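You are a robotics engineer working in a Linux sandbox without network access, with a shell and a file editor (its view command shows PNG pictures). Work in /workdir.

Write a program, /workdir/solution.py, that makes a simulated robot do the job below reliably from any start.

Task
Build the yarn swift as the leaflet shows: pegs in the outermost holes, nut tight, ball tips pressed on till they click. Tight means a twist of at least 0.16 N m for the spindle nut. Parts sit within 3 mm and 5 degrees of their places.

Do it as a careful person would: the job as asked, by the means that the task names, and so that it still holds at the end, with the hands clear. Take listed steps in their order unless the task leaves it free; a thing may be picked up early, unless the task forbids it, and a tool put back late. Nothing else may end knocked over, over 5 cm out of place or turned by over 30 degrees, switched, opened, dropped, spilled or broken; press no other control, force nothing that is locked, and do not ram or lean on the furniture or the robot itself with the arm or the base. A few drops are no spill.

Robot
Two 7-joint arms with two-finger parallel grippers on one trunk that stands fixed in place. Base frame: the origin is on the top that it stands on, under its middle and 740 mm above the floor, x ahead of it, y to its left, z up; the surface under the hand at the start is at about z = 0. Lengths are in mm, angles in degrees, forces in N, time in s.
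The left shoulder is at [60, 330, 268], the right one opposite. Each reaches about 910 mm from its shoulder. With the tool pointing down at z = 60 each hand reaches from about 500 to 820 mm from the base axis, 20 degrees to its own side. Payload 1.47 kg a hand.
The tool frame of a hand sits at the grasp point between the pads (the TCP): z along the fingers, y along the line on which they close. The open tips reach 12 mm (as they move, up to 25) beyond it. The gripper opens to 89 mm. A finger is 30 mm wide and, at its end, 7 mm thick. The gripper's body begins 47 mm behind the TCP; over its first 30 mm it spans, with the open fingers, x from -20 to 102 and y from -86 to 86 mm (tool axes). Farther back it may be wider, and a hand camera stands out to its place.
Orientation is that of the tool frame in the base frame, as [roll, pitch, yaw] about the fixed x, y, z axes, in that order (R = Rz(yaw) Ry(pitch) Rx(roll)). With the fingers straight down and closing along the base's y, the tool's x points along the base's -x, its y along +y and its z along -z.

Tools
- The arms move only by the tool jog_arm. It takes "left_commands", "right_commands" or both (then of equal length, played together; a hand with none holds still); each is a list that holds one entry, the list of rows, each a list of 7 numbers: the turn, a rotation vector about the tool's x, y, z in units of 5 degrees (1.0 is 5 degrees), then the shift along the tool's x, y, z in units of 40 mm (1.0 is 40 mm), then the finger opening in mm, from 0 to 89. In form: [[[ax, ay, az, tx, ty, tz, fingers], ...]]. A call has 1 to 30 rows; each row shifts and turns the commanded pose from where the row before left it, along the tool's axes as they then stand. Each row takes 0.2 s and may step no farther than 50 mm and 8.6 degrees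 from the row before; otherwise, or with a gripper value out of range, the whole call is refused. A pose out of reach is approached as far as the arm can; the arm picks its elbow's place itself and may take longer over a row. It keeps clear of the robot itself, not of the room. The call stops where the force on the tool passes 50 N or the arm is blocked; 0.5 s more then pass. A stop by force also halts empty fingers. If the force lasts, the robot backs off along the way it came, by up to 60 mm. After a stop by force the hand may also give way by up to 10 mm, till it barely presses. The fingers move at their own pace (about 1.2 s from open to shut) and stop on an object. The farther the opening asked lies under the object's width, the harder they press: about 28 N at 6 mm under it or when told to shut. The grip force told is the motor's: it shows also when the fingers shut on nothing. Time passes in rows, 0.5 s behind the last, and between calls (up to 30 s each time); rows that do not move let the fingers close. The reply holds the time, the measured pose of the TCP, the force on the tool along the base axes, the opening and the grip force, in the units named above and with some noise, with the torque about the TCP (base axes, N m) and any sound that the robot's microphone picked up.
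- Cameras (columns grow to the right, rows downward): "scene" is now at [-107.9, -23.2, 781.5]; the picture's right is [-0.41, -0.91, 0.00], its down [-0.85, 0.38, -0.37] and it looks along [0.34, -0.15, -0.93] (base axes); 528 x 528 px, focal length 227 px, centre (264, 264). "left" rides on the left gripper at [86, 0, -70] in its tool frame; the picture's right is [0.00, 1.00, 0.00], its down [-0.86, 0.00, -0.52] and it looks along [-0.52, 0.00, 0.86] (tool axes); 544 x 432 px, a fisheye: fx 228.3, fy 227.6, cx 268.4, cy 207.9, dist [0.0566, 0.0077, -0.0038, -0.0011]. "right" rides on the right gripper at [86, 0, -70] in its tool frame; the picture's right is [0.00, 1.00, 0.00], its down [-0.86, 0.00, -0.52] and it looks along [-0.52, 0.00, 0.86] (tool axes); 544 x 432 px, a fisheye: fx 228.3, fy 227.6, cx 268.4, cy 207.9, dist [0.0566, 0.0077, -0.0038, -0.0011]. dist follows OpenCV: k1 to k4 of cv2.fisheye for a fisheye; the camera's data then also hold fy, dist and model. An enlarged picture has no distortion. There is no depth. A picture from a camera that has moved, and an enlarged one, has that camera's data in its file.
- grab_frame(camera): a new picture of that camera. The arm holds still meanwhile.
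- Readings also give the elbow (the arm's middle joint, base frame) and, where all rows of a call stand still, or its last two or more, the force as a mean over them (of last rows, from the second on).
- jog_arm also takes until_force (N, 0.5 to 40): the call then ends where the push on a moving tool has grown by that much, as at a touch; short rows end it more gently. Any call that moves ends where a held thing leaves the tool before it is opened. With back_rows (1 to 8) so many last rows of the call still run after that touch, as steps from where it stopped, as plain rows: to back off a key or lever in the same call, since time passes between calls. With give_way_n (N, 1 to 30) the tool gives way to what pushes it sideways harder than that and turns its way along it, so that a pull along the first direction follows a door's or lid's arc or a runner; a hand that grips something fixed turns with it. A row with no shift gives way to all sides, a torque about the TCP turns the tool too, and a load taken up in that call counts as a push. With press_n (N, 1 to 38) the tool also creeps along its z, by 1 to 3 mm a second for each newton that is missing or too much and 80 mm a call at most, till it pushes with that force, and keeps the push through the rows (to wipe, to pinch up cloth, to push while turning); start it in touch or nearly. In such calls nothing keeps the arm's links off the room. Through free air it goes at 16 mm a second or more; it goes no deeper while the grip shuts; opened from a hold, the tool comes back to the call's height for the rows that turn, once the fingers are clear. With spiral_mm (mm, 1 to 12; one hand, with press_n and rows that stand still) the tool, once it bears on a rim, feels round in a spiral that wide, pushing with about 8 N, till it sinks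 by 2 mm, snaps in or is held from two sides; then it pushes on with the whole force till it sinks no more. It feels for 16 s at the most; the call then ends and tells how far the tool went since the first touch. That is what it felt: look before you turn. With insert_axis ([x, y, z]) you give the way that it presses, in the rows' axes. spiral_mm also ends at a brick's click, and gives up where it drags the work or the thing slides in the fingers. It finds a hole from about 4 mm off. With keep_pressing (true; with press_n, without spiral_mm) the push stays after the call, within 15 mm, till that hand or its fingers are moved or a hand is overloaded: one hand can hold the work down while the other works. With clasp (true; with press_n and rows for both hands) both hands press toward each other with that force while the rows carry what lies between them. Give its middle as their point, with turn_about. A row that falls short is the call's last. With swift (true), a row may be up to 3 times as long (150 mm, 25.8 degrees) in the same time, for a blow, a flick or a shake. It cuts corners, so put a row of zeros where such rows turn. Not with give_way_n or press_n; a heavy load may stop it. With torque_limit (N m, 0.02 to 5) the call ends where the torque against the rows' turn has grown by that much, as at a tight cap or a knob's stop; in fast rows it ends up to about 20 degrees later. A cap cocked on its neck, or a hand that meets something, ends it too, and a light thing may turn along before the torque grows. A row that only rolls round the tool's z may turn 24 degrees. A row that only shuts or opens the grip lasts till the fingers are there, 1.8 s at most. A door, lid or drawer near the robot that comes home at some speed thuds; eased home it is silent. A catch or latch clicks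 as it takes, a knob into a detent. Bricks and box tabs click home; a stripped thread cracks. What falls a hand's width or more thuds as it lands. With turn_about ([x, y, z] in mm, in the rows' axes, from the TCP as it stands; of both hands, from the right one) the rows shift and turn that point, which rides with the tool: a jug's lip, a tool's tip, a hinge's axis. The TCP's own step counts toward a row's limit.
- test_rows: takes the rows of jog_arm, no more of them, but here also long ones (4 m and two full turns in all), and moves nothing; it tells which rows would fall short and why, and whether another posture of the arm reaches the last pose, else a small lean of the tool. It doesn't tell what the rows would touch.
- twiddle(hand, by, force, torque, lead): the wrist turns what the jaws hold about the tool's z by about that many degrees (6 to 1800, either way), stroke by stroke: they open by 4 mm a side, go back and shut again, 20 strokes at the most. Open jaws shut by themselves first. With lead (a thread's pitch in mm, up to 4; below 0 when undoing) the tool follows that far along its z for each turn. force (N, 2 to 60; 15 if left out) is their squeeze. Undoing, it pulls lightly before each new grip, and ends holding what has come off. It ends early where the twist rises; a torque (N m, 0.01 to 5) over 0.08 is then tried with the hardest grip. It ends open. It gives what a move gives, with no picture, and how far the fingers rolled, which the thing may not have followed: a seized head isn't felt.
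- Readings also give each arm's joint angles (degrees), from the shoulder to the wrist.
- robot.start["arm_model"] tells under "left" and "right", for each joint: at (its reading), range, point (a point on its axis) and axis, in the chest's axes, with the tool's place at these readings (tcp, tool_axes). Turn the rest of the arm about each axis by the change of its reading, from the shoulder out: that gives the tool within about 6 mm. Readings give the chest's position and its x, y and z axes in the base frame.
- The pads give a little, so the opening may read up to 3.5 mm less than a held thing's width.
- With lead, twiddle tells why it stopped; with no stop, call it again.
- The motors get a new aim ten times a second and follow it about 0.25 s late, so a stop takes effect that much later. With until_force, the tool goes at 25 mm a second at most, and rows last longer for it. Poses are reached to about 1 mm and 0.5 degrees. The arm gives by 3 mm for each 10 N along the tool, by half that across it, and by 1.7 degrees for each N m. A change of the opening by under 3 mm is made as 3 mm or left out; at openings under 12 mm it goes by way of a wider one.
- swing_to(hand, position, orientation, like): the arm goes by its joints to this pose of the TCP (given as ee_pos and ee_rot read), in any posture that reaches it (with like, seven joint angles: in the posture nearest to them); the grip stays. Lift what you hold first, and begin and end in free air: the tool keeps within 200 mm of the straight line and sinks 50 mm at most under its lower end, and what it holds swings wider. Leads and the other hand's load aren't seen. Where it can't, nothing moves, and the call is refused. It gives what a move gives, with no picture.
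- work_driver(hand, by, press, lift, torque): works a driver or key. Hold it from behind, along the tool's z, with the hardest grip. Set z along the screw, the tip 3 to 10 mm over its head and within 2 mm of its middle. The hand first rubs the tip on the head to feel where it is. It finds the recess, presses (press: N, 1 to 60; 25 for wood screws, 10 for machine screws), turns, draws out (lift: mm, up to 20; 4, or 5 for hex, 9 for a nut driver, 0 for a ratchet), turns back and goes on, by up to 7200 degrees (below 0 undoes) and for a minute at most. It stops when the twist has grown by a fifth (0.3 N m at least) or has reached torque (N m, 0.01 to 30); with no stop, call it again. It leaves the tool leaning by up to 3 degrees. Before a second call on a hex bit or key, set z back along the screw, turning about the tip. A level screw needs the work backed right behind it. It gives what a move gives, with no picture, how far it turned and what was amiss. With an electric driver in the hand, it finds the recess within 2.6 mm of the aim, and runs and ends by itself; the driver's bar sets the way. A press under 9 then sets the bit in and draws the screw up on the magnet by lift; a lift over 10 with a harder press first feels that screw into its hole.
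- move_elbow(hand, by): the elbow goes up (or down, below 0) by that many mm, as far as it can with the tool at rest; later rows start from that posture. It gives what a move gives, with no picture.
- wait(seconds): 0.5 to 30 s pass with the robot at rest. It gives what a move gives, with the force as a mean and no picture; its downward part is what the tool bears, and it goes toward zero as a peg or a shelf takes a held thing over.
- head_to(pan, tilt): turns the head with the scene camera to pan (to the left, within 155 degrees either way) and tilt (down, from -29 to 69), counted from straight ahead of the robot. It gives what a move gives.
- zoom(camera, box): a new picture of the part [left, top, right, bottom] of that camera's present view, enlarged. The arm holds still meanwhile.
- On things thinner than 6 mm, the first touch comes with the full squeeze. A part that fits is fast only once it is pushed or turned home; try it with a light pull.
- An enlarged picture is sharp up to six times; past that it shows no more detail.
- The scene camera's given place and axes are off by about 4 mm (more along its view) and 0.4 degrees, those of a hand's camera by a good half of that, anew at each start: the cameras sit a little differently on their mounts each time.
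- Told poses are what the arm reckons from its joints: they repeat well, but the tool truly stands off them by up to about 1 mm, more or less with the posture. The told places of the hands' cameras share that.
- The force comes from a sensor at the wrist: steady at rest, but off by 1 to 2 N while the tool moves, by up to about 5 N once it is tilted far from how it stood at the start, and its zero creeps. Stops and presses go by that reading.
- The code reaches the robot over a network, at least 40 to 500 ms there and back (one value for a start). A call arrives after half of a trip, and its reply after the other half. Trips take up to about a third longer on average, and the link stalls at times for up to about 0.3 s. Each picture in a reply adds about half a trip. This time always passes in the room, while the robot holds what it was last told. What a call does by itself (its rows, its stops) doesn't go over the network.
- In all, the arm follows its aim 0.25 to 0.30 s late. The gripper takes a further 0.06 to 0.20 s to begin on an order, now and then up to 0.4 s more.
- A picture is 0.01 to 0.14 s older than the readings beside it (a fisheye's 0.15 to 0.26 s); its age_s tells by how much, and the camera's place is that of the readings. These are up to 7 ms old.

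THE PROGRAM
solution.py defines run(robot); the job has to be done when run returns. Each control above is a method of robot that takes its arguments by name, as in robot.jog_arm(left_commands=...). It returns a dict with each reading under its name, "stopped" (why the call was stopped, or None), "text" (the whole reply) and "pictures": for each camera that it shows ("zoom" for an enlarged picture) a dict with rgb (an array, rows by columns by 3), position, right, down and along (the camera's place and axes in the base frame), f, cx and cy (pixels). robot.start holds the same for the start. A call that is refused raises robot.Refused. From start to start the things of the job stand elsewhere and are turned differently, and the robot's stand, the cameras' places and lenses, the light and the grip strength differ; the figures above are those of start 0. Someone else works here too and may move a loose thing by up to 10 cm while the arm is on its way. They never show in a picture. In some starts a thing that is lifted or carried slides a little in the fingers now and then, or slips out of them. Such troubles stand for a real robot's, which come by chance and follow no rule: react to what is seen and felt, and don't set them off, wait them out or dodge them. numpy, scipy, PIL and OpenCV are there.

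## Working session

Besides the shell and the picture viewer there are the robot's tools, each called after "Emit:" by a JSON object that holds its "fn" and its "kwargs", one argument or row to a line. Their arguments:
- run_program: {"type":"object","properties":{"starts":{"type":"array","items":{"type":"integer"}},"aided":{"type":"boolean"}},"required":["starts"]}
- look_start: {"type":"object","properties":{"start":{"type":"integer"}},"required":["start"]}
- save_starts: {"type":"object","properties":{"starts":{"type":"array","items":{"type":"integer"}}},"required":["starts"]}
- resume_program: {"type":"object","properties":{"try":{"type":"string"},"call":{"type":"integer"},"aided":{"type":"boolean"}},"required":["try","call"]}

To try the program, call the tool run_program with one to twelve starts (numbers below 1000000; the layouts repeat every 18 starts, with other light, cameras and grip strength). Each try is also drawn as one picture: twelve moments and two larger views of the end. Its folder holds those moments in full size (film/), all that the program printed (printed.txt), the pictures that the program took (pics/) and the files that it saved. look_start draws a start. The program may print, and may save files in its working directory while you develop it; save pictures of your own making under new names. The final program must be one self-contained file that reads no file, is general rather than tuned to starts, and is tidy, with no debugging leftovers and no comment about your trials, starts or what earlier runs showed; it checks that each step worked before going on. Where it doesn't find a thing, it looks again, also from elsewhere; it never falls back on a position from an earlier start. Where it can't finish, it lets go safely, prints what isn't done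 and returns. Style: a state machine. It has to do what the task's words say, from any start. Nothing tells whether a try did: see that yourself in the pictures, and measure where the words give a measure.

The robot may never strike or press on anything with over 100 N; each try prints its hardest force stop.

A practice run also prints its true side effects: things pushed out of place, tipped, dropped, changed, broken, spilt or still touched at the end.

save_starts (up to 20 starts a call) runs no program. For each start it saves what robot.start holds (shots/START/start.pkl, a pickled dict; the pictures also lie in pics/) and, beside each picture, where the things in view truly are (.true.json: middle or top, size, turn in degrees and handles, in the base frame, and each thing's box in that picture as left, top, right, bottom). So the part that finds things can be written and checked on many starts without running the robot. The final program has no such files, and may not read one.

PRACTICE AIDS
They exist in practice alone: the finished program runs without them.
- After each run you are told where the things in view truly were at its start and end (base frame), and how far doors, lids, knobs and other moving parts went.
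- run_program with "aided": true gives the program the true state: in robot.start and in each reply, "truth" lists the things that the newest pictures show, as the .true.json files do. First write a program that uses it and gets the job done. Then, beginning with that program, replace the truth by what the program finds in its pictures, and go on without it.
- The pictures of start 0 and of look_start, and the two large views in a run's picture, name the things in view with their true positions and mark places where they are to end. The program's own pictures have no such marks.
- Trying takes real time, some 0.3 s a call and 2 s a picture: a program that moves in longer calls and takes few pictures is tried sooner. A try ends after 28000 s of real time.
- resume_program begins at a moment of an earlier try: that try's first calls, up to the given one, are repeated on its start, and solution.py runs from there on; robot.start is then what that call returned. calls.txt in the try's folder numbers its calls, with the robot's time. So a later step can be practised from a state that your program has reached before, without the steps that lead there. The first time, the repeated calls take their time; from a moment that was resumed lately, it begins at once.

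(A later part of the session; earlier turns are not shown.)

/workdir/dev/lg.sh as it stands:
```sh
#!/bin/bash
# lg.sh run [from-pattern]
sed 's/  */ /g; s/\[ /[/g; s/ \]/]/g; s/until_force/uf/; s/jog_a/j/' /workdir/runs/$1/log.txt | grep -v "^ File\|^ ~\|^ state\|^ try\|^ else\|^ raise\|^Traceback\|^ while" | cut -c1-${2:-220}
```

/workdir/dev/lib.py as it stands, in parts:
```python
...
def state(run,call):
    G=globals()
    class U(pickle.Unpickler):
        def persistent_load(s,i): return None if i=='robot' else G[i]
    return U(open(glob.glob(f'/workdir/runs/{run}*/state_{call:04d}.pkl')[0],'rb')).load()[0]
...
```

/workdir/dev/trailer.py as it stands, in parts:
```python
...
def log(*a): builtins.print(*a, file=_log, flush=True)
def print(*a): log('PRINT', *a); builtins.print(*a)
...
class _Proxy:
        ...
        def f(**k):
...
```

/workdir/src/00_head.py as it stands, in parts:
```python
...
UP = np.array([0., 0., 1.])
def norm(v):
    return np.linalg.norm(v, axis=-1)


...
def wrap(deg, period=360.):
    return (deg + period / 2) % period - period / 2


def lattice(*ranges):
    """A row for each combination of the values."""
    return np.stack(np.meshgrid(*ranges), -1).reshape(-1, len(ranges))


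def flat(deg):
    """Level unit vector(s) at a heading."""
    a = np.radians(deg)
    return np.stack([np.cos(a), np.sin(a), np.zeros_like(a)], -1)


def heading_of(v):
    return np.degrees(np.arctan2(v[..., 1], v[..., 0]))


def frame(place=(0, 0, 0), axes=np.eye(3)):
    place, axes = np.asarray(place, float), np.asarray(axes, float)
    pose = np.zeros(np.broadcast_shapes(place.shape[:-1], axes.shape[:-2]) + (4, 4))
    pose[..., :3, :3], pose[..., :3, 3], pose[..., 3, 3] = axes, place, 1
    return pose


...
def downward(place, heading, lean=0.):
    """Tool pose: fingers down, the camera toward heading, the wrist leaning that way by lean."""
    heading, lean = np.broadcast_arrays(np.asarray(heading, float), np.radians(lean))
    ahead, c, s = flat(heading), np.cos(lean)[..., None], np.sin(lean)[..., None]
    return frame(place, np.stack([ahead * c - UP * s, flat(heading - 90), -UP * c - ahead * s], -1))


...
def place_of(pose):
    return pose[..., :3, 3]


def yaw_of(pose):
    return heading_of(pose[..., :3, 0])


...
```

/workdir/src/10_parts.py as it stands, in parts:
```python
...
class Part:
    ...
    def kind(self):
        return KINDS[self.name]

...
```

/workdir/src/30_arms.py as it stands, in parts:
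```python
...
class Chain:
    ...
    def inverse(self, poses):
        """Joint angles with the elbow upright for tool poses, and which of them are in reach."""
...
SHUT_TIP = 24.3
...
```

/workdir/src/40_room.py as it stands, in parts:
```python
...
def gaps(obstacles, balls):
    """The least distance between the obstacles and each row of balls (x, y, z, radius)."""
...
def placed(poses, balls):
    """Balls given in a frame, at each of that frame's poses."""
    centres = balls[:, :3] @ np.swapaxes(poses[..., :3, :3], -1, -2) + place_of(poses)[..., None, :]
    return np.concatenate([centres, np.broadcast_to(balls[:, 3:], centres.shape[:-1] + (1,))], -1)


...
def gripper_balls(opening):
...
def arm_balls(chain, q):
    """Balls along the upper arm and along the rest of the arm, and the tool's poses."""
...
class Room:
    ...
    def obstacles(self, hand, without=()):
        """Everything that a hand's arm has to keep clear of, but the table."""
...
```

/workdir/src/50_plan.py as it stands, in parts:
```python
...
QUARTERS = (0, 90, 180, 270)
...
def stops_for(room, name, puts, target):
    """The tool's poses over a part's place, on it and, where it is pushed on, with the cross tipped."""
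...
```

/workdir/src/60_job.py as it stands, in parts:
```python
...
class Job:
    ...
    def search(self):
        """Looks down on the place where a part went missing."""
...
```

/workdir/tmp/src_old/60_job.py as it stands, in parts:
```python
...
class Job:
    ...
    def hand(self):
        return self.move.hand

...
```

```bash
cd /workdir && cat > tmp/q1.py <<'E'
exec(open('/workdir/dev/lib.py').read())
job=state('035',781); hand,part,room=job.hand,job.part,job.room
print(place_of(job.target), hand.chain.shoulder, norm((place_of(job.target)-hand.chain.shoulder)[:2]), place_of(job.built[0].pose), yaw_of(job.built[0].pose), yaw_of(job.built[4].pose), yaw_of(job.site))
P=job.target
turns, leans = lattice((0, 30, -30,60,-60,90,-90), (0, 7,15)).T
tips = downward(place_of(P) + UP * part.kind.top, yaw_of(hand.pose) + turns, leans)
seats = tips @ frame(-UP * SHUT_TIP)
stops = stops_for(room, part.name, seats, P)
obs=room.obstacles(hand, without=job.built + [part])
for k in range(len(seats)):
    out=[]
    for s in stops:
        q,ok=hand.chain.inverse(s[k]); upper,rest,tool=arm_balls(hand.chain,q); carried=placed(tool,gripper_balls(0))
        apart = norm(carried[:, :, None, :3] - upper[:, None, :, :3]) - carried[:, :, None, 3] - upper[:, None, :, 3]
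        g=[gaps([o],np.hstack([rest,carried]))[0] for o in obs]
        out.append('ok%d q4 %.0f q6 %.0f obs %.0f(%d) apart %.0f'%(ok[0],q[0,3],q[0,5],min(g),np.argmin(g),apart.min()))
    print(turns[k],leans[k],*out,sep=' | ')
print(hand.chain.limits)
E
python3 tmp/q1.py; grep -n "would meet" runs/033*/log.txt | cut -c1-330 | head
```

```text
[155.51 231.15 177.5 ] [ 60.2 330.1 268. ] 137.39163032277915 [297.87 367.15   0.  ] -37.45355143914067 -44.58775305158522 143.5
0 | 0 | ok1 q4 166 q6 93 obs 12(4) apart 27 | ok1 q4 154 q6 99 obs 42(4) apart 54 | ok0 q4 169 q6 91 obs 6(4) apart 21
30 | 0 | ok1 q4 166 q6 93 obs 13(4) apart 27 | ok1 q4 154 q6 99 obs 37(4) apart 52 | ok0 q4 169 q6 91 obs 10(4) apart 24
-30 | 0 | ok1 q4 166 q6 93 obs 14(4) apart 28 | ok1 q4 154 q6 99 obs 34(4) apart 49 | ok0 q4 169 q6 91 obs 6(4) apart 21
60 | 0 | ok1 q4 166 q6 93 obs 15(4) apart 27 | ok1 q4 154 q6 99 obs 24(4) apart 39 | ok0 q4 169 q6 91 obs 14(4) apart 26
-60 | 0 | ok1 q4 166 q6 93 obs 13(4) apart 25 | ok1 q4 154 q6 99 obs 22(4) apart 37 | ok0 q4 169 q6 91 obs 15(4) apart 30
90 | 0 | ok1 q4 166 q6 93 obs 8(4) apart 21 | ok1 q4 154 q6 99 obs 18(4) apart 33 | ok0 q4 169 q6 91 obs 10(4) apart 24
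-90 | 0 | ok1 q4 166 q6 93 obs 8(4) apart 21 | ok1 q4 154 q6 99 obs 18(4) apart 33 | ok0 q4 169 q6 91 obs 10(4) apart 24
0 | 7 | ok1 q4 162 q6 93 obs 26(4) apart 41 | ok1 q4 151 q6 101 obs 43(4) apart 55 | ok1 q4 166 q6 90 obs 20(4) apart 35
30 | 7 | ok1 q4 162 q6 93 obs 25(4) apart 40 | ok1 q4 151 q6 100 obs 41(4) apart 54 | ok1 q4 166 q6 90 obs 21(4) apart 35
-30 | 7 | ok1 q4 163 q6 93 obs 25(4) apart 40 | ok1 q4 151 q6 100 obs 39(4) apart 54 | ok1 q4 166 q6 90 obs 20(4) apart 35
60 | 7 | ok1 q4 164 q6 93 obs 20(4) apart 32 | ok1 q4 152 q6 100 obs 28(4) apart 43 | ok1 q4 168 q6 90 obs 17(4) apart 32
-60 | 7 | ok1 q4 164 q6 93 obs 17(4) apart 30 | ok1 q4 153 q6 100 obs 25(4) apart 40 | ok1 q4 167 q6 91 obs 23(4) apart 38
90 | 7 | ok1 q4 165 q6 94 obs 9(4) apart 21 | ok0 q4 154 q6 100 obs 18(4) apart 33 | ok1 q4 170 q6 90 obs 9(4) apart 23
-90 | 7 | ok1 q4 166 q6 94 obs 8(4) apart 20 | ok0 q4 154 q6 100 obs 17(4) apart 31 | ok0 q4 168 q6 92 obs 12(4) apart 26
0 | 15 | ok1 q4 158 q6 94 obs 42(4) apart 57 | ok1 q4 147 q6 103 obs 43(4) apart 55 | ok1 q4 161 q6 90 obs 37(4) apart 52
30 | 15 | ok1 q4 159 q6 94 obs 39(4) apart 54 | ok1 q4 148 q6 103 obs 43(4) apart 55 | ok1 q4 163 q6 90 obs 34(4) apart 49
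-30 | 15 | ok1 q4 159 q6 94 obs 38(4) apart 53 | ok1 q4 148 q6 103 obs 43(4) apart 55 | ok1 q4 161 q6 91 obs 35(4) apart 50
60 | 15 | ok1 q4 161 q6 95 obs 26(4) apart 38 | ok1 q4 150 q6 103 obs 32(4) apart 48 | ok1 q4 166 q6 90 obs 22(4) apart 38
-60 | 15 | ok1 q4 161 q6 95 obs 22(4) apart 35 | ok1 q4 151 q6 103 obs 29(4) apart 44 | ok1 q4 163 q6 92 obs 29(4) apart 47
90 | 15 | ok0 q4 164 q6 95 obs 11(4) apart 23 | ok1 q4 153 q6 102 obs 19(4) apart 34 | ok0 q4 170 q6 91 obs 9(4) apart 23
-90 | 15 | ok0 q4 165 q6 96 obs 9(4) apart 22 | ok1 q4 154 q6 102 obs 17(4) apart 32 | ok1 q4 167 q6 94 obs 13(4) apart 30
[[-175.  175.]
 [-116.  118.]
 [-175.  175.]
 [  -3.  181.]
 [-175.  175.]
 [ -95.  178.]
 [-175.  175.]]
runs/033_start21/log.txt:318:  233 351s jog_a l 3  [  55.1 -203.9  115.4] [179.9  32.9 135.2] F [-0.8  0.1  0.1] T [ 1 -6  5] w 44.0 0.0 left hand out of reach, approached as far as the arm can: row 1 (row 1: the arm would meet the other arm; short by 5.0 mm and 0.0 degrees)
runs/033_start21/log.txt:324:  235 352s jog_a l 3  [  55.1 -203.9  115.5] [179.9  32.9 135.2] F [-0.7  0.3  0.3] T [ 0 -3  3] w 44.0 0.0 left hand out of reach, approached as far as the arm can: row 1 (row 1: the arm would meet the other arm; short by 5.0 mm and 0.0 degrees)
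runs/033_start21/log.txt:330:  237 354s jog_a l 3  [  55.1 -203.9  115.5] [179.9  32.9 135.2] F [-1.   0.3  0.1] T [-2 -9  5] w 44.0 0.1 left hand out of reach, approached as far as the arm can: row 1 (row 1: the arm would meet the other arm; short by 5.0 mm and 0.0 degrees)
runs/033_start21/log.txt:336:  239 355s jog_a l 3  [  55.1 -203.9  115.5] [179.9  32.9 135.2] F [-0.7  0.5  0.1] T [-5 -6  2] w 44.0 0.1 left hand out of reach, approached as far as the arm can: row 1 (row 1: the arm would meet the other arm; short by 5.0 mm and 0.0 degrees)
runs/033_start21/log.txt:343:  241 356s jog_a l 3  [  55.1 -203.9  115.5] [179.9  32.9 135.2] F [-0.9  0.3  0.3] T [-1 -6  4] w 44.0 0.1 left hand out of reach, approached as far as the arm can: row 1 (row 1: the arm would meet the other arm; short by 5.0 mm and 0.0 degrees)
runs/033_start21/log.txt:345:  243 358s jog_a l 7  [  55.1 -203.9  115.4] [179.9  32.9 134.7] F [-0.7  0.4  0.1] T [-3 -6  2] w 58.0 0.0 left hand out of reach, approached as far as the arm can: row 1 (row 1: the arm would meet the other arm; short by 10.0 mm and 0.0 degrees)
runs/033_start34/log.txt:358:  275 565s jog_a r 19  [ 276.8 -234.3  168.9] [179.7   0.  151.9] F [ 0.2 -0.1  0.2] T [2 4 2] w 44.5 0.0 right hand out of reach, approached as far as the arm can: row 8 (row 8: the arm would meet the robot's body; short by 1.0 mm and 7.0 degrees)
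runs/033_start34/log.txt:548:  397 763s jog_a r 2  [ 143.6 -382.5  234. ] [179.9   0.  -26.5] F [0.3 0.  0.1] T [2 6 2] w 0.0 23.0 right hand out of reach, approached as far as the arm can: row 1 (row 1: the arm would meet the robot's body; short by 4.0 mm and 0.0 degrees)
runs/033_start34/log.txt:550:  399 765s jog_a r 2  [ 144.4 -383.9  233.3] [179.9   0.  -26.5] F [ 0.3 -0.1 -0.1] T [2 8 1] w 0.0 22.9 right hand out of reach, approached as far as the arm can: row 2 (row 2: the arm would meet the robot's body; short by 4.0 mm and 0.0 degrees)
runs/033_start34/log.txt:551:  400 766s jog_a r 1  [ 144.4 -383.9  233.3] [179.9   0.  -26.5] F [ 0.3 -0.1 -0.1] T [2 8 1] w 0.0 23.0 right hand out of reach, approached as far as the arm can: row 1 (row 1: the arm would meet the robot's body; short by 9.0 mm and 0.0 degrees)
```

```bash
cd /workdir && cat > tmp/q2.py <<'E'
exec(open('/workdir/dev/lib.py').read())
import re
for d in sorted(glob.glob('/workdir/runs/03[35]*')):
    out=[]; hub=None
    L=open(d+'/log.txt').read().split('\n')
    for l in L:
        m=re.search(r'mount .* body \[\s*(\S+)\s+(\S+).*\] (\S+)$',l)
        if m: hub=np.array([float(m[1]),float(m[2])]); yaw=float(m[3])
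    if hub is None: hub=np.array([297.87,367.15]); yaw=-37.45
    b=0
    for l in L:
        if l.startswith('STATE'): b=int(l.split()[5])
        m=re.search(r'fit \d+ (measure_seat|check) sup (\S+) n \d+ at \[\s*(\S+)\s+(\S+)',l)
        if m and b>=8 and m[1]=='check':
            p=np.array([float(m[3]),float(m[4])])-hub
            out.append('%d:%.1f'%(b,wrap(heading_of(p)-yaw,90)))
    sh=np.array([60,330*np.sign(hub[1])])
    print(d[-11:],'hub %.0f'%norm(hub-sh),'planned %.0f'%min(norm(hub+200*flat(yaw+k)[:2]-sh) for k in QUARTERS),*out)
E
python3 tmp/q2.py; ls runs/033_start19 | grep -v "fit_\|state_"; ls start0 start0/pics
```

```text
033_start19 hub 219 planned 144 8:-3.0 9:-3.3 10:-2.4 11:-2.8 12:-2.3 13:-3.4 14:-2.9 15:-3.2
033_start20 hub 269 planned 160 8:-1.0 9:-0.4 10:-0.9 11:-0.7 12:-1.0 13:-4.3 13:-0.0
033_start21 hub 241 planned 169
033_start22 hub 214 planned 152 8:-1.0 9:-1.9 10:-1.0 11:-2.6 12:-1.5 13:-1.5 14:-1.3 15:-2.3
033_start23 hub 223 planned 161 8:-4.2 9:-3.0 10:-3.4 11:-4.4 12:-1.5 13:-1.2 14:-1.4 15:-3.4
033_start24 hub 214 planned 158 8:-3.9 9:-1.0 9:-1.8
033_start28 hub 287 planned 143 8:-4.7 9:-5.0 10:-3.7 11:-5.7 12:-5.4 13:-4.7 14:-4.1 15:-5.9
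033_start29 hub 224 planned 163 8:-1.2 9:-2.7 10:-1.7 11:-2.0 12:-0.8 13:-3.2 14:-1.9 15:-2.0
033_start30 hub 200 planned 134 8:0.6 9:-2.5 10:-0.5 10:0.7 10:0.4 10:0.4 10:0.4 10:1.1
033_start31 hub 223 planned 157
033_start34 hub 237 planned 168 8:-22.1 9:-21.5 9:-21.7 9:-21.6 9:-21.6 9:-21.7
033_start35 hub 274 planned 147 8:0.1 9:1.6 10:1.6 11:1.0 12:-0.6 13:1.0 14:0.9 15:-0.0
035_start21 hub 241 planned 168 8:-8.8 9:-9.0 10:-8.9 11:-9.1 12:-8.8 13:-9.4 14:-9.7 15:-8.6 15:-6.2
calls.txt
film
film.png
fits.pkl
log.txt
pics
printed.txt
solution.py
start0:
pics

start0/pics:
000_left.json
000_left.png
000_right.json
000_right.png
000_scene.json
000_scene.png
```

View /workdir/runs/035_start21/film.png

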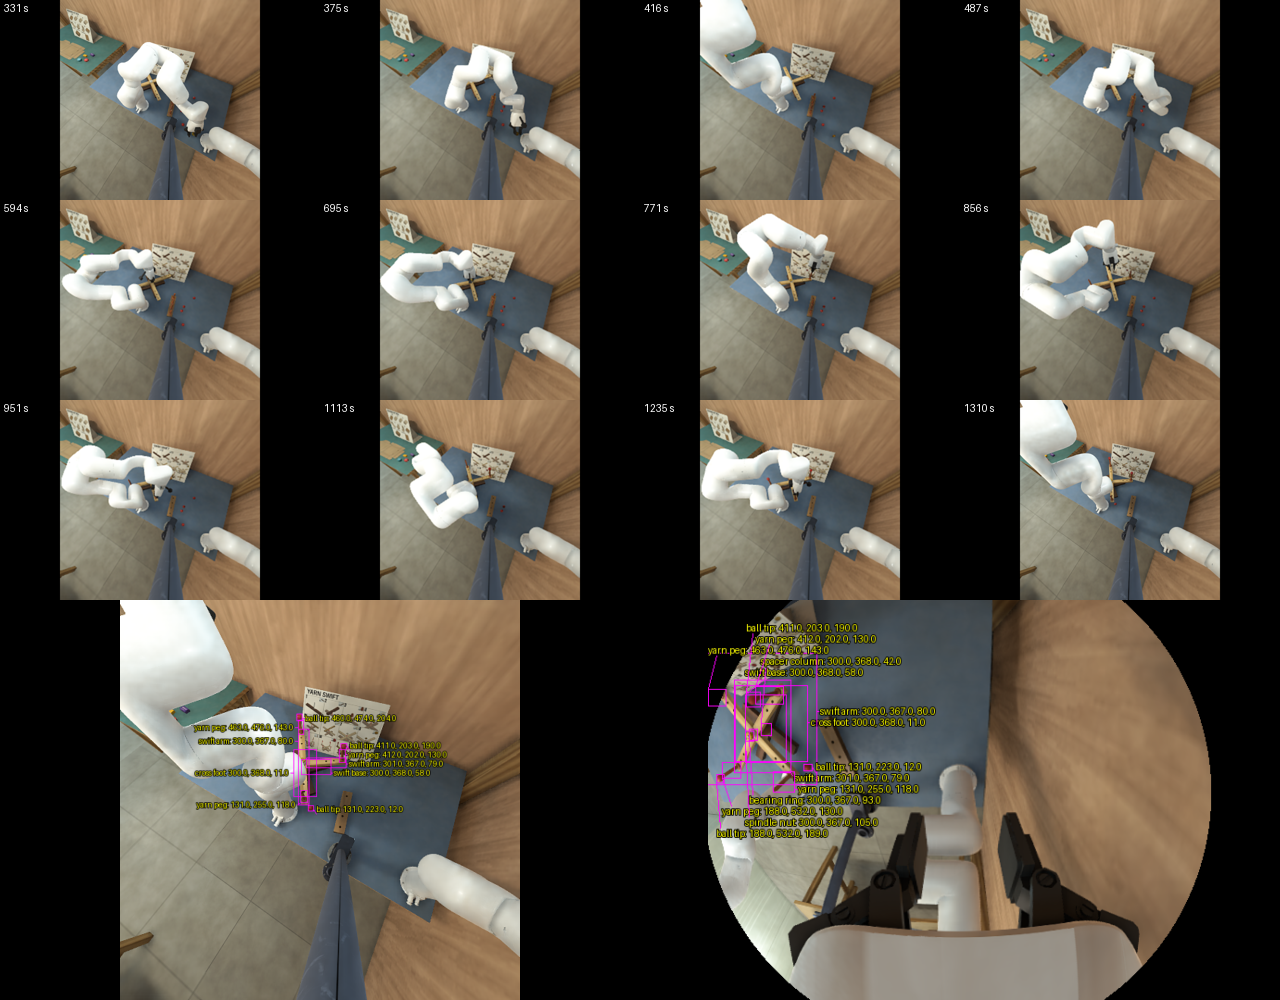

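```bash
cd /workdir && for r in 033_start34 033_start21 033_start28 033_start19; do echo == $r; dev/lg.sh $r 170 | awk '/^STATE/{b=$6} b>=4 && b<=8' | grep "fit .* \(check\|measure_cross\|measure_seat\)\|TROUBLE\|mount\|STATE \(start_nut\|tighten\|screw\|measure_cross\)" | head -24; done; echo; dev/lg.sh 035_start21 170 | grep -v fit_rest | awk '/^STATE/{b=$6} b>=4 && b<=8' | grep "fit .* \(check\|measure_cross\|measure_seat\)\|TROUBLE\|mount\|STATE \(start_nut\|tighten\|screw\|measure_cross\)" | head -24
```

```text
== 033_start34
 fit 35 check sup 0.72 n 237 at [276.6 -234.8 70.] d [-0.6 -0.1 0.] [0. 0. -0.1]
 fit 42 check sup 0.96 n 143 at [277.2 -234.5 70.] d [0.5 -0.1 0.] [0. 0. -0.1]
 fit 46 measure_seat sup 1.00 n 42 at [276.6 -234.5 0.] d [0.4 -0.1 0.] [0. 0. 0.]
 fit 47 check sup 0.85 n 197 at [276.7 -234.5 88.] d [0.1 0.1 0.] [0. 0. 0.]
 fit 51 measure_seat sup 1.00 n 42 at [276.3 -234.6 0.] d [0.1 -0.3 0.] [0. 0. 0.]
STATE start_nut call 235 built 7 nut
STATE screw_down call 243 built 7 nut
STATE tighten call 246 built 7 nut
TROUBLE the nut does not get tight
 fit 52 check sup 0.79 n 90 at [277. -233.8 98.] d [1. -0.4 0.] [0. 0. 0.]
STATE screw_down call 276 built 7 nut
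STATE tighten call 277 built 7 nut
 fit 54 check sup 0.90 n 90 at [277.2 -235.4 98.] d [-0.5 -1.1 0.] [0. 0. 0.]
STATE measure_cross call 288 built 8 nut
 fit 55 measure_cross sup 0.47 n 456 at [276.6 -234. 70.] d [-0.1 0.6 0.] [0. 0. -0.4]
TROUBLE the peg is not in the fingers as it was taken
STATE measure_cross call 302 built 8 peg
 fit 58 measure_cross sup 0.35 n 340 at [276.4 -233.6 70.] d [-0.5 0.8 0.] [0. 0. 0.2]
 fit 60 measure_seat sup 0.93 n 104 at [413.2 -88.4 88.] d [0.2 1.2 0.] [0. 0. 0.4]
 fit 61 check sup 0.76 n 70 at [410.2 -89. 88.] d [-1.3 2.8 0.] [0. 0. 0.]
== 033_start21
 fit 36 check sup 0.82 n 243 at [297.8 366.5 70.] d [0.3 -0.3 0.] [0. 0. 0.1]
 fit 43 check sup 0.97 n 143 at [298.2 367.4 70.] d [0.7 -0.1 0.] [0. 0. -0.]
 fit 47 measure_seat sup 1.00 n 42 at [297.9 367. 0.] d [0. 0.2 0.] [0. 0. 0.]
 fit 48 check sup 0.78 n 170 at [297.5 367.3 88.] d [0.3 0.4 0.] [0. 0. 0.]
TROUBLE the left hand was stopped: stopped in row 4 (left hand): the held thing left the tool; the commanded pose is now the measured one
TROUBLE the nut is not where it was seen
TROUBLE swing_to was refused: it found no way there; nothing moved
TROUBLE swing_to was refused: it found no way there; nothing moved
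TROUBLE swing_to was refused: it found no way there; nothing moved
TROUBLE swing_to was refused: it found no way there; nothing moved
TROUBLE swing_to was refused: it found no way there; nothing moved
== 033_start28
 fit 34 check sup 0.77 n 252 at [317. 202.8 70.] d [-0.1 -0.1 0.] [0. 0. 0.2]
 fit 41 check sup 0.96 n 145 at [317.9 203.2 70.] d [0.3 0.9 0.] [0. 0. -0.2]
 fit 46 measure_seat sup 0.96 n 42 at [316.6 202.9 0.] d [0.3 -0.2 0.] [0. 0. 0.]
 fit 47 check sup 0.83 n 197 at [317.2 203. 88.] d [-0. 0.5 0.] [0. 0. 0.]
 fit 51 measure_seat sup 0.86 n 42 at [316.8 202.9 0.] d [-0.1 0. 0.] [0. 0. 0.]
STATE start_nut call 243 built 7 nut
STATE screw_down call 247 built 7 nut
STATE tighten call 250 built 7 nut
 fit 52 check sup 0.80 n 90 at [318. 203.3 98.] d [-1.2 0.4 0.] [0. 0. 0.]
STATE measure_cross call 258 built 8 nut
 fit 53 measure_cross sup 0.46 n 289 at [317.6 204.4 70.] d [-0.8 1.5 0.] [0. 0. -0.5]
 fit 57 measure_seat sup 0.93 n 86 at [489.2 307.8 88.] d [1.8 -1.2 0.] [0. 0. -0.9]
 fit 58 check sup 0.81 n 69 at [488.7 308.2 88.] d [-0.1 0.6 0.] [0. 0. 0.]
== 033_start19
 fit 36 check sup 0.84 n 237 at [277.8 326.2 70.] d [1. -0.4 0.] [0. 0. 0.]
TROUBLE the left hand was stopped: stopped in row 7 (left hand): the held thing left the tool; the commanded pose is now the measured one
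 fit 47 check sup 0.91 n 170 at [277.7 328.3 70.] d [1.1 0.5 0.] [0. 0. 0.]
TROUBLE the left arm was stopped: stopped (left hand): the held thing left the tool; the commanded pose is now the measured one
 fit 53 measure_seat sup 1.00 n 42 at [277.6 327.4 0.] d [0. 0.4 0.] [0. 0. 0.]
 fit 54 check sup 0.88 n 170 at [278.1 327.8 88.] d [0.3 0.6 0.] [0. 0. 0.]
 fit 59 measure_seat sup 0.91 n 42 at [277.7 327.8 0.] d [-0.2 0.4 0.] [0. 0. 0.]
STATE start_nut call 292 built 7 nut
STATE screw_down call 296 built 7 nut
STATE tighten call 299 built 7 nut
 fit 60 check sup 0.74 n 94 at [276.7 328.1 98.] d [-1. -0.5 0.] [0. 0. 0.]
STATE measure_cross call 305 built 8 nut
 fit 61 measure_cross sup 0.53 n 287 at [277. 328. 70.] d [-0.4 0.7 0.] [0. 0. -0.]
 fit 65 measure_seat sup 0.92 n 99 at [420. 188.5 88.] d [-0.9 -0.2 0.] [0. 0. -0.1]
 fit 66 check sup 0.78 n 70 at [419.3 191.8 88.] d [0.2 3.4 0.] [0. 0. 0.]

TROUBLE the left hand was stopped: fell short
 fit 160 measure_seat sup 0.90 n 42 at [297.9 367.1 0.] d [-0.1 0.1 0.] [0. 0. 0.]
STATE start_nut call 343 built 7 nut
STATE screw_down call 347 built 7 nut
STATE tighten call 350 built 7 nut
 fit 161 check sup 0.64 n 129 at [300.4 367.8 98.] d [1.6 2. 0.] [0. 0. 0.]
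STATE measure_cross call 365 built 8 nut
 fit 162 measure_cross sup 0.52 n 307 at [298.6 367. 70.] d [0.4 -0.6 0.] [0. 0. 0.]
 fit 166 measure_seat sup 0.72 n 103 at [438.8 222.1 88.] d [2.2 1.3 0.] [0. 0. -0.3]
 fit 167 measure_seat sup 1.00 n 25 at [437.6 223.3 88.] d [-1.7 0. 0.] [0. 0. 0.]
 fit 169 check sup 0.87 n 68 at [434.2 224.6 88.] d [-3. 2. 0.] [0. 0. 0.]
```

```bash
cd /workdir && dev/lg.sh 033_start34 190 | awk '/STATE start_nut/{p=1} p' | head -60
```

```text
STATE start_nut call 235 built 7 nut
 236 358s j r 2 [277.2 -234.2 154.2] [179.9 0. 69.5] F [-0.2 0.1 -0.3] T [-1 -1 1] w 30.0 28.2
 237 359s j r 2 [277. -234.3 146.] [179.9 0. 69.5] F [0.1 0.1 -0.2] T [-1 3 2] w 30.0 27.7
 238 360s j r 1 [277. -233.6 154.4] [179.9 0. 69.5] F [-0.1 -0.1 -0.6] T [1 2 1] w 30.0 27.8
 239 361s j r 2 [276.9 -233.4 147.] [179.9 0. 69.5] F [0. 0. -0.2] T [1 2 2] w 30.0 28.2
 240 362s j r 1 [276.1 -233.9 154.1] [179.9 -0.1 69.5] F [0. 0. -0.6] T [-1 2 1] w 30.0 27.7
 241 363s j r 2 [277.1 -234.2 146.] [179.9 0. 69.5] F [-0.1 -0.1 -0.3] T [2 1 2] w 30.0 27.6
 242 366s j r 10 {'uf': 8} [276.7 -234.6 135.9] [179.9 0. 69.5] F [0. 0. -0.2] T [0 3 0] w 30.0 27.9
 243 368s j r 15 {'uf': 3} [276.8 -234.4 132.5] [179.9 0. 69.5] F [-0.3 -0.1 0.] T [0 2 2] w 30.0 27.8 stopped in row 7 (righ
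STATE screw_down call 243 built 7 nut
 244 437s twidd r {'by': 1800, 'force': 15, 'torque': 0.07, 'lead': 1.25} [276.8 -233.8 128.5] [179.9 0. 169.3] F [0.1 -0.3 0.1] T [6 4 2] w 44.8 0.1 fingers rolled: 1160.0 strokes: 7
 245 505s twidd r {'by': 1800, 'force': 15, 'torque': 0.07, 'lead': 1.25} [277. -233. 125.4] [-179.5 0.4 178.9] F [0.1 -0.1 0.2] T [1 5 2] w 44.8 0.1 fingers rolled: 890.0 strokes: 6
 246 530s twidd r {'by': 1800, 'force': 15, 'torque': 0.07, 'lead': 1.25} [276.6 -233.5 124.6] [-179.5 -0.3 -100.4] F [0.3 -0.1 0.2] T [4 6 2] w 44.8 0.0 fingers rolled: 83.0 strokes: 3 stop
STATE tighten call 246 built 7 nut
 247 531s j r 1 [276.3 -234.3 125.7] [180. -0.2 -100.4] F [0.1 0. 0.2] T [1 3 2] w 44.8 0.1
 248 532s j r 2 [276.4 -234.2 125.7] [180. -0.2 -100.4] F [0.7 -0.1 0.4] T [1 3 2] w 29.6 28.0
 249 534s j r 2 [276.3 -234.3 125.7] [-180. -0.2 -103.] F [0.1 0.4 0.2] T [1 6 10] w 29.6 28.2
 250 535s j r 2 [276.4 -234.1 125.5] [-179.9 -0.2 -106.] F [0.3 0.1 0.4] T [1 7 14] w 29.6 27.8
 251 536s j r 2 [275.9 -234.3 125.5] [-180. -0.1 -109.1] F [0.8 0.4 -2.2] T [1 6 4] w 29.3 27.8
 252 538s j r 2 [276.6 -234.3 125.5] [179.9 0.2 -112.2] F [0.3 0.1 -3.2] T [-3 6 6] w 29.3 28.5
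 253 539s j r 2 [276.1 -234.2 125.5] [179.9 0.2 -115.2] F [0.6 0.2 -3.5] T [-2 7 4] w 29.3 27.6
 254 540s j r 2 [276.6 -234.5 125.5] [179.8 0.2 -118.1] F [-0.1 0.5 -3.4] T [2 4 3] w 29.3 28.0
 255 541s j r 2 [276.7 -234. 125.5] [179.9 0.1 -121.2] F [0.2 0.1 -3.8] T [2 6 2] w 29.3 28.4
 256 542s j r 2 [276.3 -234.2 125.5] [179.9 0.1 -124.2] F [0.1 0.2 -3.6] T [4 5 6] w 29.3 28.2
 257 543s j r 2 [276.1 -234.2 125.5] [179.9 0.1 -127.3] F [0.3 0.2 -3.6] T [4 6 5] w 29.3 27.9
 258 544s j r 2 [276.1 -233.9 125.3] [179.9 0.1 -130.2] F [-0.1 -0.5 -2.9] T [-3 4 6] w 29.3 27.6
 259 545s j r 2 [276.6 -234.3 125.6] [179.9 0.1 -133.] F [0. 0.1 -3.5] T [3 4 6] w 29.3 27.7
 260 546s j r 2 [276.3 -234.3 125.6] [179.9 0.1 -136.] F [0.2 0.4 -3.5] T [0 8 6] w 29.3 28.2
 261 547s j r 2 [276.1 -234.6 125.6] [179.9 0. -139.2] F [0.4 0. -3.6] T [1 6 8] w 29.3 27.7
 262 548s j r 2 [276.1 -233.9 125.6] [179.9 0. -142.3] F [0.2 -0.1 -3.6] T [2 7 7] w 29.3 28.2
 263 550s j r 2 [276.6 -234.1 125.6] [179.9 0. -145.] F [0.3 -0.1 -3.7] T [0 6 7] w 29.3 27.7
 264 550s j r 2 [276.3 -234.1 125.6] [179.9 0. -148.1] F [0.1 0.1 -3.5] T [2 3 6] w 29.3 28.0
 265 552s j r 2 [276. -234.3 125.4] [179.9 0. -151.] F [0.2 0.2 -3.4] T [2 2 9] w 29.3 28.1
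 266 553s j r 2 [276.7 -233.8 125.6] [179.9 -0.1 -154.3] F [0. -0.3 -3.5] T [2 5 6] w 29.3 27.9
 267 554s j r 2 [276.3 -233.9 125.6] [179.9 -0.1 -157.1] F [0.4 0. -3.8] T [2 5 7] w 29.3 28.5
 268 555s j r 2 [276.5 -234.4 125.4] [179.9 -0.1 -160.2] F [0.1 0. -3.4] T [5 3 9] w 29.3 28.1
TROUBLE the nut does not get tight
PRINT the nut does not get tight
STATE recover call 268 built 7 nut
 269 557s j r 2 [276.7 -233.8 125.8] [179.9 -0.1 -160.2] F [0.4 -0.2 0.2] T [3 8 3] w 44.1 0.1
 270 560s j r 10 [276.2 -234.4 185.6] [179.9 0. -160.2] F [0.3 -0.2 0.2] T [4 5 2] w 44.5 0.0
STATE check call 270 built 7 nut
 271 561s j r 2 [276. -234.3 185.2] [179.9 -0.1 -160.2] F [0.2 -0.1 0.1] T [4 5 2] w 44.5 0.0
 272 562s j r 2 [276.1 -234.2 164.8] [179.9 -0.1 -160.2] F [0.2 0. 0.4] T [2 6 3] w 44.1 0.2
 fit 52 check sup 0.79 n 90 at [277. -233.8 98.] d [1. -0.4 0.] [0. 0. 0.]
STATE find_nut call 273 built 7 nut
 fit 53 find_nut sup 0.77 n 90 at [277. -233.9 97.9] d [0.9 -0.4 -6.1] [0. 0. 0.]
 275 565s j r 19 [276.8 -234.3 168.9] [179.7 0. 151.9] F [0.2 -0.1 0.2] T [2 4 2] w 44.5 0.0 right hand out of reach, approached as far as the arm can: row 8 (row 8: the arm would meet the r
 276 568s j r 13 {'uf': 8} [276.4 -233.7 119.7] [179.7 -0.1 152.] F [0.1 0. 0.3] T [2 4 1] w 44.1 0.0
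STATE screw_down call 276 built 7 nut
 277 589s twidd r {'by': 1800, 'force': 15, 'torque': 0.07, 'lead': 1.25} [276.6 -233.5 120.5] [180. 0. -32.] F [0.2 0.1 0.1] T [0 4 1] w 44.8 0.1 fingers rolled: 1.0 strokes: 2 stopped: the
STATE tighten call 277 built 7 nut
 278 590s j r 3 [276.9 -235.2 126.1] [180. 0. -32.] F [0.2 0. 0.] T [1 6 1] w 44.8 0.0
 279 592s j r 2 [276.8 -234.1 126.] [180. -0.1 -32.] F [2.7 0.6 0.1] T [0 4 1] w 30.0 27.6
 280 593s j r 2 [276.8 -234.5 126.] [-179.9 0. -34.8] F [1.4 1.2 0.] T [1 7 17] w 30.0 28.1
 281 594s j r 2 [276.7 -234.3 125.9] [-179.9 0. -37.5] F [0.1 0.6 0.] T [3 3 19] w 29.6 27.9
 282 595s j r 2 [276.7 -234. 125.6] [179.8 -0.1 -40.8] F [0.4 0.7 0.] T [9 -1 10] w 29.6 27.7
 283 596s j r 2 [276.7 -234.2 125.5] [-180. -0.1 -43.7] F [0.5 0.9 0.2] T [5 5 7] w 29.3 27.7
 284 598s j r 2 [276.5 -234.6 125.6] [-179.9 0. -46.7] F [1.4 1.9 0.1] T [5 4 20] w 29.3 27.8
 285 599s j r 2 [276.5 -234.5 125.5] [-179.9 0. -49.4] F [0.5 0.7 0.] T [1 6 25] w 28.9 28.5
```

```bash
cd /workdir && dev/lg.sh 035_start21 200 | awk '/STATE start_nut/{p=1} p' | head -36; for r in 19 20 22 23 24 28 29 30 35; do echo == $r; dev/lg.sh 033_start$r 200 | awk '/STATE screw_down/{p=1} /STATE check/{p=0} p' | grep -v STATE | sed 's/{.*}//' | awk '{print}' | tail -7 | cut -c1-170; done
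```

```text
STATE start_nut call 343 built 7 nut
 344 520s j l 2 [297.6 367.3 154.8] [179.8 0. -22.4] F [-0.2 0.1 -1.3] T [-2 -2 -1] w 30.0 28.0
 345 521s j l 2 [297.4 367.2 146.7] [179.8 0. -22.4] F [-0.4 0. -1.1] T [0 -5 0] w 30.0 28.1
 346 524s j l 11 {'uf': 8} [297.3 367. 136.2] [179.8 0. -22.4] F [-0.3 0.1 -0.9] T [-1 -4 0] w 30.0 27.6
 347 526s j l 17 {'uf': 3} [297. 367.2 132.1] [179.9 0. -22.4] F [-0.5 0.5 -1.8] T [-1 1 0] w 30.0 27.8 stopped in row 8 (left
STATE screw_down call 347 built 7 nut
 348 594s twidd l {'by': 1800, 'force': 15, 'torque': 0.07, 'lead': 1.25} [297.9 368. 127.6] [-179.8 -0.4 157.] F [0.3 -0.1 -0.3] T [2 5 -1] w 44.8 0.1 fingers rolled: 1080.0 strokes: 7
 349 660s twidd l {'by': 1800, 'force': 15, 'torque': 0.07, 'lead': 1.25} [297.7 368.6 123.9] [179.4 -0.5 156.7] F [0.2 0.1 -0.2] T [-2 1 0] w 44.8 0.2 fingers rolled: 900.0 strokes: 6
 350 686s twidd l {'by': 1800, 'force': 15, 'torque': 0.07, 'lead': 1.25} [297.1 369.4 123.7] [179.1 0.4 -130.7] F [0. -0.1 -0.4] T [2 0 0] w 44.8 0.0 fingers rolled: 134.0 strokes: 3 stopped: the twi
STATE tighten call 350 built 7 nut
 351 687s j l 2 [298.1 366.9 125.8] [179.8 0.2 -130.7] F [0.3 0.2 -0.3] T [-2 4 -1] w 44.8 0.1
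 352 689s j l 2 [297.8 367.1 125.8] [179.8 0.2 -130.7] F [0.5 -0.4 -0.2] T [0 6 0] w 30.0 27.5
 353 690s j l 3 [298.1 367.4 125.8] [179.8 0.2 -130.7] F [-3.3 -0.3 7.7] T [-1 13 -1] w 30.0 27.9
 354 691s j l 2 [298.3 367.7 124.9] [-179.7 0.1 -133.2] F [-2.7 0.3 6.4] T [-3 6 13] w 30.0 28.3
 355 692s j l 2 [298.2 367.6 124.4] [-179.9 0.3 -136.1] F [0.2 0. 4.] T [2 5 15] w 30.0 27.9
 356 693s j l 2 [297.8 367.6 124.3] [-179.9 0.2 -139.4] F [1.3 0.6 2.2] T [4 5 14] w 29.6 28.3
 357 694s j l 2 [297.7 367.6 124.1] [179.9 -0.1 -142.6] F [-0.4 0.9 3.5] T [3 9 11] w 29.6 28.3
 358 695s j l 2 [297.5 367.5 123.9] [179.9 0. -145.5] F [-0.5 1. 3.1] T [-1 3 7] w 29.6 27.6
 359 696s j l 2 [297.7 367.6 123.7] [179.9 0. -148.5] F [-0.4 0.6 3.3] T [1 3 9] w 29.2 27.5
 360 697s j l 2 [297.5 367.6 123.5] [180. 0. -151.1] F [-0.2 1.2 2.7] T [9 9 22] w 28.8 28.0
 361 698s j l 2 [297.5 367.5 123.5] [179.9 0.1 -154.2] F [-0.1 0.7 3.4] T [4 5 26] w 28.8 27.5
 362 700s j l 2 [297.7 366.7 124.7] [179.9 -0.1 -154.7] F [0.1 0.1 -3.1] T [-1 4 -1] w 28.8 28.1
STATE check call 362 built 7 nut
 363 702s j l 2 [298.2 367.4 125.4] [179.9 -0.1 -154.7] F [0.2 0. -0.4] T [0 3 0] w 42.0 0.2
 364 703s j l 3 [297.8 367.3 165.4] [179.9 0. -154.7] F [0.4 0.4 -0.2] T [-6 7 0] w 42.0 0.0
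 fit 161 check sup 0.64 n 129 at [300.4 367.8 98.] d [1.6 2. 0.] [0. 0. 0.]
STATE tick_off call 365 built 7 nut
STATE measure_cross call 365 built 8 nut
 366 706s j l 2 [297.9 367.2 165.4] [179.9 0. -154.7] F [0.4 0.4 -0.2] T [-7 6 -1] w 70.0 0.1
 367 710s swing l [297.8 367.3 199.8] [-179.7 0.1 52.3] F [0. 0.2 -0.2] T [-2 2 0] w 70.0 0.2
 fit 162 measure_cross sup 0.52 n 307 at [298.6 367. 70.] d [0.4 -0.6 0.] [0. 0. 0.]
STATE choose call 368 built 8 nut
STATE approach call 368 built 8 peg
 369 713s swing l [267.6 98.2 161.8] [-179.9 0.1 -15.8] F [0. -0.2 -0.6] T [3 3 0] w 70.0 0.0
 370 714s j l 2 [268. 98.4 161.9] [179.9 0.1 -15.7] F [0.2 0.1 -0.2] T [-1 5 0] w 28.4 0.1
 fit 163 fitted sup 0.95 n 226 at [273. 93.9 22.] d [3.6 -5.7 0.] [0. 0. 0.]
== 19
 297 501s twidd l  [278.5 327.6 128.3] [-179.4 -0.3 143.6] F [-0.5 0.8 -0.3] T [-12 -9 1] w 44.0 0.1 fingers rolled: 1150.0 strokes: 7
 298 567s twidd l  [277.6 329.1 125.2] [179.6 -0.5 143.2] F [-0.7 0.5 0.] T [-8 -12 0] w 44.0 0.1 fingers rolled: 900.0 strokes: 6
 299 592s twidd l  [277.7 328.6 124.2] [179.5 0.1 -130.1] F [-0.7 0.7 -0.2] T [-12 -13 0] w 44.0 0.1 fingers rolled: 84.0 strokes: 3 stopped: the
 300 593s j l 1 [277.8 328.1 126.3] [180. 0. -130.1] F [-0.5 0.8 -0.3] T [-12 -10 -1] w 44.0 0.0
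 301 594s j l 2 [277.6 328.3 126.2] [179.9 0. -130.1] F [-1.4 1.5 -0.2] T [-9 -5 -1] w 28.8 27.3
 302 596s j l 2 [277.6 328.5 126.2] [179.9 0. -132.4] F [-1.6 1.8 -0.2] T [-12 -9 23] w 28.8 27.6
== 20
 230 501s j r 2 [322.7 -285.5 125.6] [-180. 0.1 -75.5] F [-2.5 0.7 1.3] T [-9 8 -1] w 28.8 28.4
 231 502s j r 2 [322.7 -284.9 125.6] [-180. 0. -78.2] F [-0.7 0.1 0.3] T [-10 5 16] w 28.8 28.2
 232 503s j r 2 [323.1 -285.2 125.5] [-180. 0.1 -81.3] F [-2. 1.3 0.7] T [1 5 16] w 28.8 27.7
 233 504s j r 2 [322.9 -285.1 125.5] [179.9 0.1 -84.2] F [-1.1 0.3 0.8] T [-6 -2 18] w 28.8 27.7
 234 505s j r 2 [322.8 -285.1 125.5] [179.9 0.1 -87.] F [-0.3 0.4 0.2] T [-8 3 23] w 28.8 27.5
 235 506s j r 2 [322.7 -285.1 125.5] [-180. 0.1 -90.] F [-0.5 0.2 0.3] T [-7 -1 23] w 28.8 28.3
 236 507s j r 2 [322.6 -285.1 125.4] [180. 0.1 -92.8] F [-0.2 0.2 0.8] T [-5 4 27] w 28.8 27.9
== 22
 226 441s twidd r  [271.5 -308.4 128.3] [-179.9 -0.1 168.7] F [0.3 0. -0.4] T [1 5 2] w 44.4 0.1 fingers rolled: 1080.0 strokes: 7
 227 505s twidd r  [272.2 -308. 124.] [-179.7 0.5 168.9] F [0. 0.1 -0.2] T [-3 0 1] w 44.4 0.2 fingers rolled: 900.0 strokes: 6
 228 530s twidd r  [272.6 -306.7 123.9] [-179.8 -0.1 -117.1] F [0.2 0.2 -0.3] T [-2 3 1] w 44.0 0.0 fingers rolled: 134.0 strokes: 3 stopped: the
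 229 531s j r 2 [271.3 -308.2 125.6] [179.8 -0.1 -117.] F [0.4 0.3 -0.5] T [-4 7 2] w 44.0 0.1
 230 533s j r 2 [271.5 -308.3 125.8] [179.7 0. -117.] F [0.3 0.1 -0.2] T [-4 2 2] w 29.3 22.9
 231 534s j r 2 [271.5 -308.3 125.7] [179.7 0. -120.] F [0.6 0.2 -0.1] T [-6 3 21] w 29.3 23.1
 232 536s j r 2 [271.4 -308.3 125.7] [179.7 0. -122.6] F [0.2 0.1 -0.3] T [-4 3 30] w 29.3 23.1
== 23
 239 475s twidd l  [276.1 369.5 127.8] [179.8 -0.3 150.2] F [0.4 -0.3 -0.1] T [5 3 0] w 44.1 0.0 fingers rolled: 1150.0 strokes: 7
 240 541s twidd l  [275.8 370.7 123.9] [179.8 0.4 149.6] F [0.2 -0.6 0.1] T [9 0 0] w 44.1 0.0 fingers rolled: 900.0 strokes: 6
 241 565s twidd l  [276. 371.2 123.2] [-179.8 0.3 -133.5] F [0.4 -0.5 0.3] T [8 3 0] w 44.1 0.1 fingers rolled: 84.0 strokes: 3 stopped: the twis
 242 566s j l 2 [276.9 368.8 126.4] [-179.8 -0.1 -133.4] F [0. -0.7 0.4] T [12 -3 -1] w 44.1 0.1
 243 568s j l 2 [276.7 369.4 125.6] [180. -0.1 -133.5] F [-1.4 0.3 0.6] T [17 3 -2] w 29.1 28.4
 244 569s j l 2 [276.6 369.7 125.6] [-180. -0.2 -135.9] F [-0.4 0.2 0.4] T [14 5 13] w 29.1 27.9
 245 570s j l 2 [276.6 369.7 125.5] [-180. -0.1 -138.9] F [0.1 -0.6 0.2] T [9 1 25] w 28.8 28.0
== 24
 224 473s twidd r  [271.5 -295.6 127.6] [-179.9 0.5 174.] F [-0.6 0. -0.4] T [1 -8 0] w 44.5 0.2 fingers rolled: 1050.0 strokes: 7
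 225 537s twidd r  [271.6 -294.6 125.4] [-179.4 0.3 173.7] F [-0.5 -0.2 -0.6] T [4 -6 1] w 44.5 0.0 fingers rolled: 900.0 strokes: 6
 226 572s twidd r  [271.5 -294.1 123.9] [179.8 -0.5 -19.6] F [-0.7 -0.1 -0.2] T [2 -10 1] w 43.9 0.0 fingers rolled: 183.0 strokes: 4 stopped: th
 227 574s j r 2 [271.1 -297.2 125.8] [179.9 0. -19.6] F [-0.6 -0.1 -0.4] T [3 -8 1] w 43.9 0.0
 228 576s j r 2 [271.4 -296.9 126.1] [-180. -0.1 -19.6] F [0.3 1.1 0.6] T [8 -10 1] w 28.8 28.4
 229 577s j r 2 [271.4 -296.6 126.2] [180. -0.1 -22.2] F [0.4 1.2 -0.4] T [7 -7 24] w 28.8 28.0
 230 578s j r 2 [271.4 -296.6 126.2] [180. -0.1 -25.] F [-0.6 -0.1 -0.3] T [3 -10 29] w 28.8 28.1
== 28
 249 540s twidd l  [318.1 203. 124.2] [-179.5 1.1 130.8] F [0. 0. -0.1] T [0 3 3] w 44.0 0.0 fingers rolled: 900.0 strokes: 6
 250 567s twidd l  [318.2 203.8 124.] [-178.8 0.3 -169.] F [0. 0.2 -0.4] T [-2 2 4] w 44.0 0.0 fingers rolled: 131.0 strokes: 3 stopped: the twis
 251 568s j l 2 [317.1 203.2 126.3] [-179.9 0. -168.9] F [0.2 0.2 -0.3] T [0 6 3] w 44.0 0.1
 252 570s j l 2 [317.1 203.3 126.1] [180. 0. -168.9] F [0.4 0. -0.1] T [-2 6 2] w 29.1 27.5
 253 571s j l 2 [317.1 203.3 126.1] [-180. 0. -171.7] F [0.5 -0.4 0.1] T [1 8 22] w 29.1 27.8
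 254 572s j l 2 [317.1 203.4 126.1] [180. 0. -174.6] F [-0.1 -0.3 -0.3] T [2 4 25] w 29.1 27.7
 255 573s j l 2 [317.1 203.5 126.1] [-180. 0. -177.4] F [0.1 0.1 -0.2] T [2 4 28] w 29.1 27.6
== 29
 265 558s twidd l  [275.2 266. 127.1] [-179.6 0.1 126.4] F [0.2 0.4 0.] T [-4 3 1] w 43.9 0.1 fingers rolled: 1160.0 strokes: 7
 266 623s twidd l  [274.9 266.9 123.7] [-179.9 -0.2 135.6] F [0.4 0.1 0.3] T [0 5 0] w 43.9 0.0 fingers rolled: 890.0 strokes: 6
 267 648s twidd l  [275.3 266.6 123.2] [-180. 0.1 -139.4] F [0.2 0.2 0.2] T [-1 3 -1] w 43.9 0.1 fingers rolled: 85.0 strokes: 3 stopped: the twi
 268 649s j l 3 [273.7 263.8 125.2] [180. 0.1 -139.5] F [0.3 0.1 -0.1] T [0 4 0] w 43.9 0.0
 269 651s j l 2 [273.3 264.1 125.1] [179.9 0.1 -139.5] F [-1.1 1.7 0.2] T [3 11 -1] w 28.9 27.9
 270 652s j l 2 [273.4 264. 125.2] [179.9 0.1 -141.9] F [-1. 0.8 0.2] T [1 0 22] w 28.9 27.8
 271 654s j l 2 [273.4 264.1 125.1] [179.9 0.1 -144.8] F [-0.1 0.3 0.4] T [2 3 26] w 28.9 28.3
== 30
 264 496s twidd r  [244.8 -259.3 128.2] [-179.5 0.7 169.] F [0. -0.3 -0.1] T [5 -1 -1] w 44.1 0.0 fingers rolled: 1060.0 strokes: 7
 265 564s twidd r  [244. -258.4 124.2] [-179.4 0.1 -171.1] F [0.2 0. 0.2] T [0 2 0] w 44.1 0.1 fingers rolled: 880.0 strokes: 6
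 266 598s twidd r  [244.2 -258.6 122.7] [179.3 -0.7 -10.7] F [0.1 -0.2 0.3] T [2 0 -1] w 44.1 0.1 fingers rolled: 185.0 strokes: 4 stopped: the t
 267 600s j r 2 [243.6 -259.7 125.7] [179.9 -0.3 -10.8] F [-0.1 -0.4 0.2] T [7 -2 -1] w 44.1 0.0
 268 601s j r 2 [243.6 -259.3 125.8] [180. 0. -10.7] F [-0.5 0.1 0.4] T [1 -2 -1] w 28.9 27.7
 269 602s j r 2 [243.5 -259.9 125.8] [179.9 -0.1 -13.4] F [-0.1 -0.6 0.7] T [4 -4 19] w 28.9 28.5
 270 604s j r 2 [243.4 -259.8 125.8] [179.9 -0.1 -16.1] F [-0.1 -0.1 0.1] T [3 -2 28] w 29.3 27.9
== 35
 367 616s twidd l  [300.6 199.9 125.4] [-179.5 0.8 126.6] F [0.5 0.2 0.2] T [0 6 -2] w 43.9 0.1 fingers rolled: 1060.0 strokes: 7
 368 684s twidd l  [299.5 202. 121.9] [-179.2 0.7 126.] F [0.4 0.2 0.4] T [-1 5 -2] w 43.9 0.1 fingers rolled: 900.0 strokes: 6
 369 710s twidd l  [300. 201.6 120.8] [-179.2 -0.6 -171.8] F [0.5 0.3 -0.2] T [-1 6 -1] w 43.9 0.0 fingers rolled: 131.0 strokes: 3 stopped: the 
 370 711s j l 4 [303.9 202.8 125.5] [-179.8 -0.3 -171.9] F [0.6 0. 0.1] T [2 7 -2] w 43.9 0.0
 371 713s j l 2 [304. 202.6 125.6] [-179.8 -0.2 -171.9] F [1. -1.4 0.4] T [-1 2 -2] w 28.8 28.1
 372 714s j l 2 [303.6 203.3 125.6] [-179.8 -0.2 -174.3] F [-0.2 -0.3 0.5] T [0 5 19] w 28.8 28.0
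 373 715s j l 2 [303.6 203. 125.6] [-179.6 -0.3 -177.2] F [0.1 -0.7 0.] T [-6 -1 26] w 28.8 28.3
```

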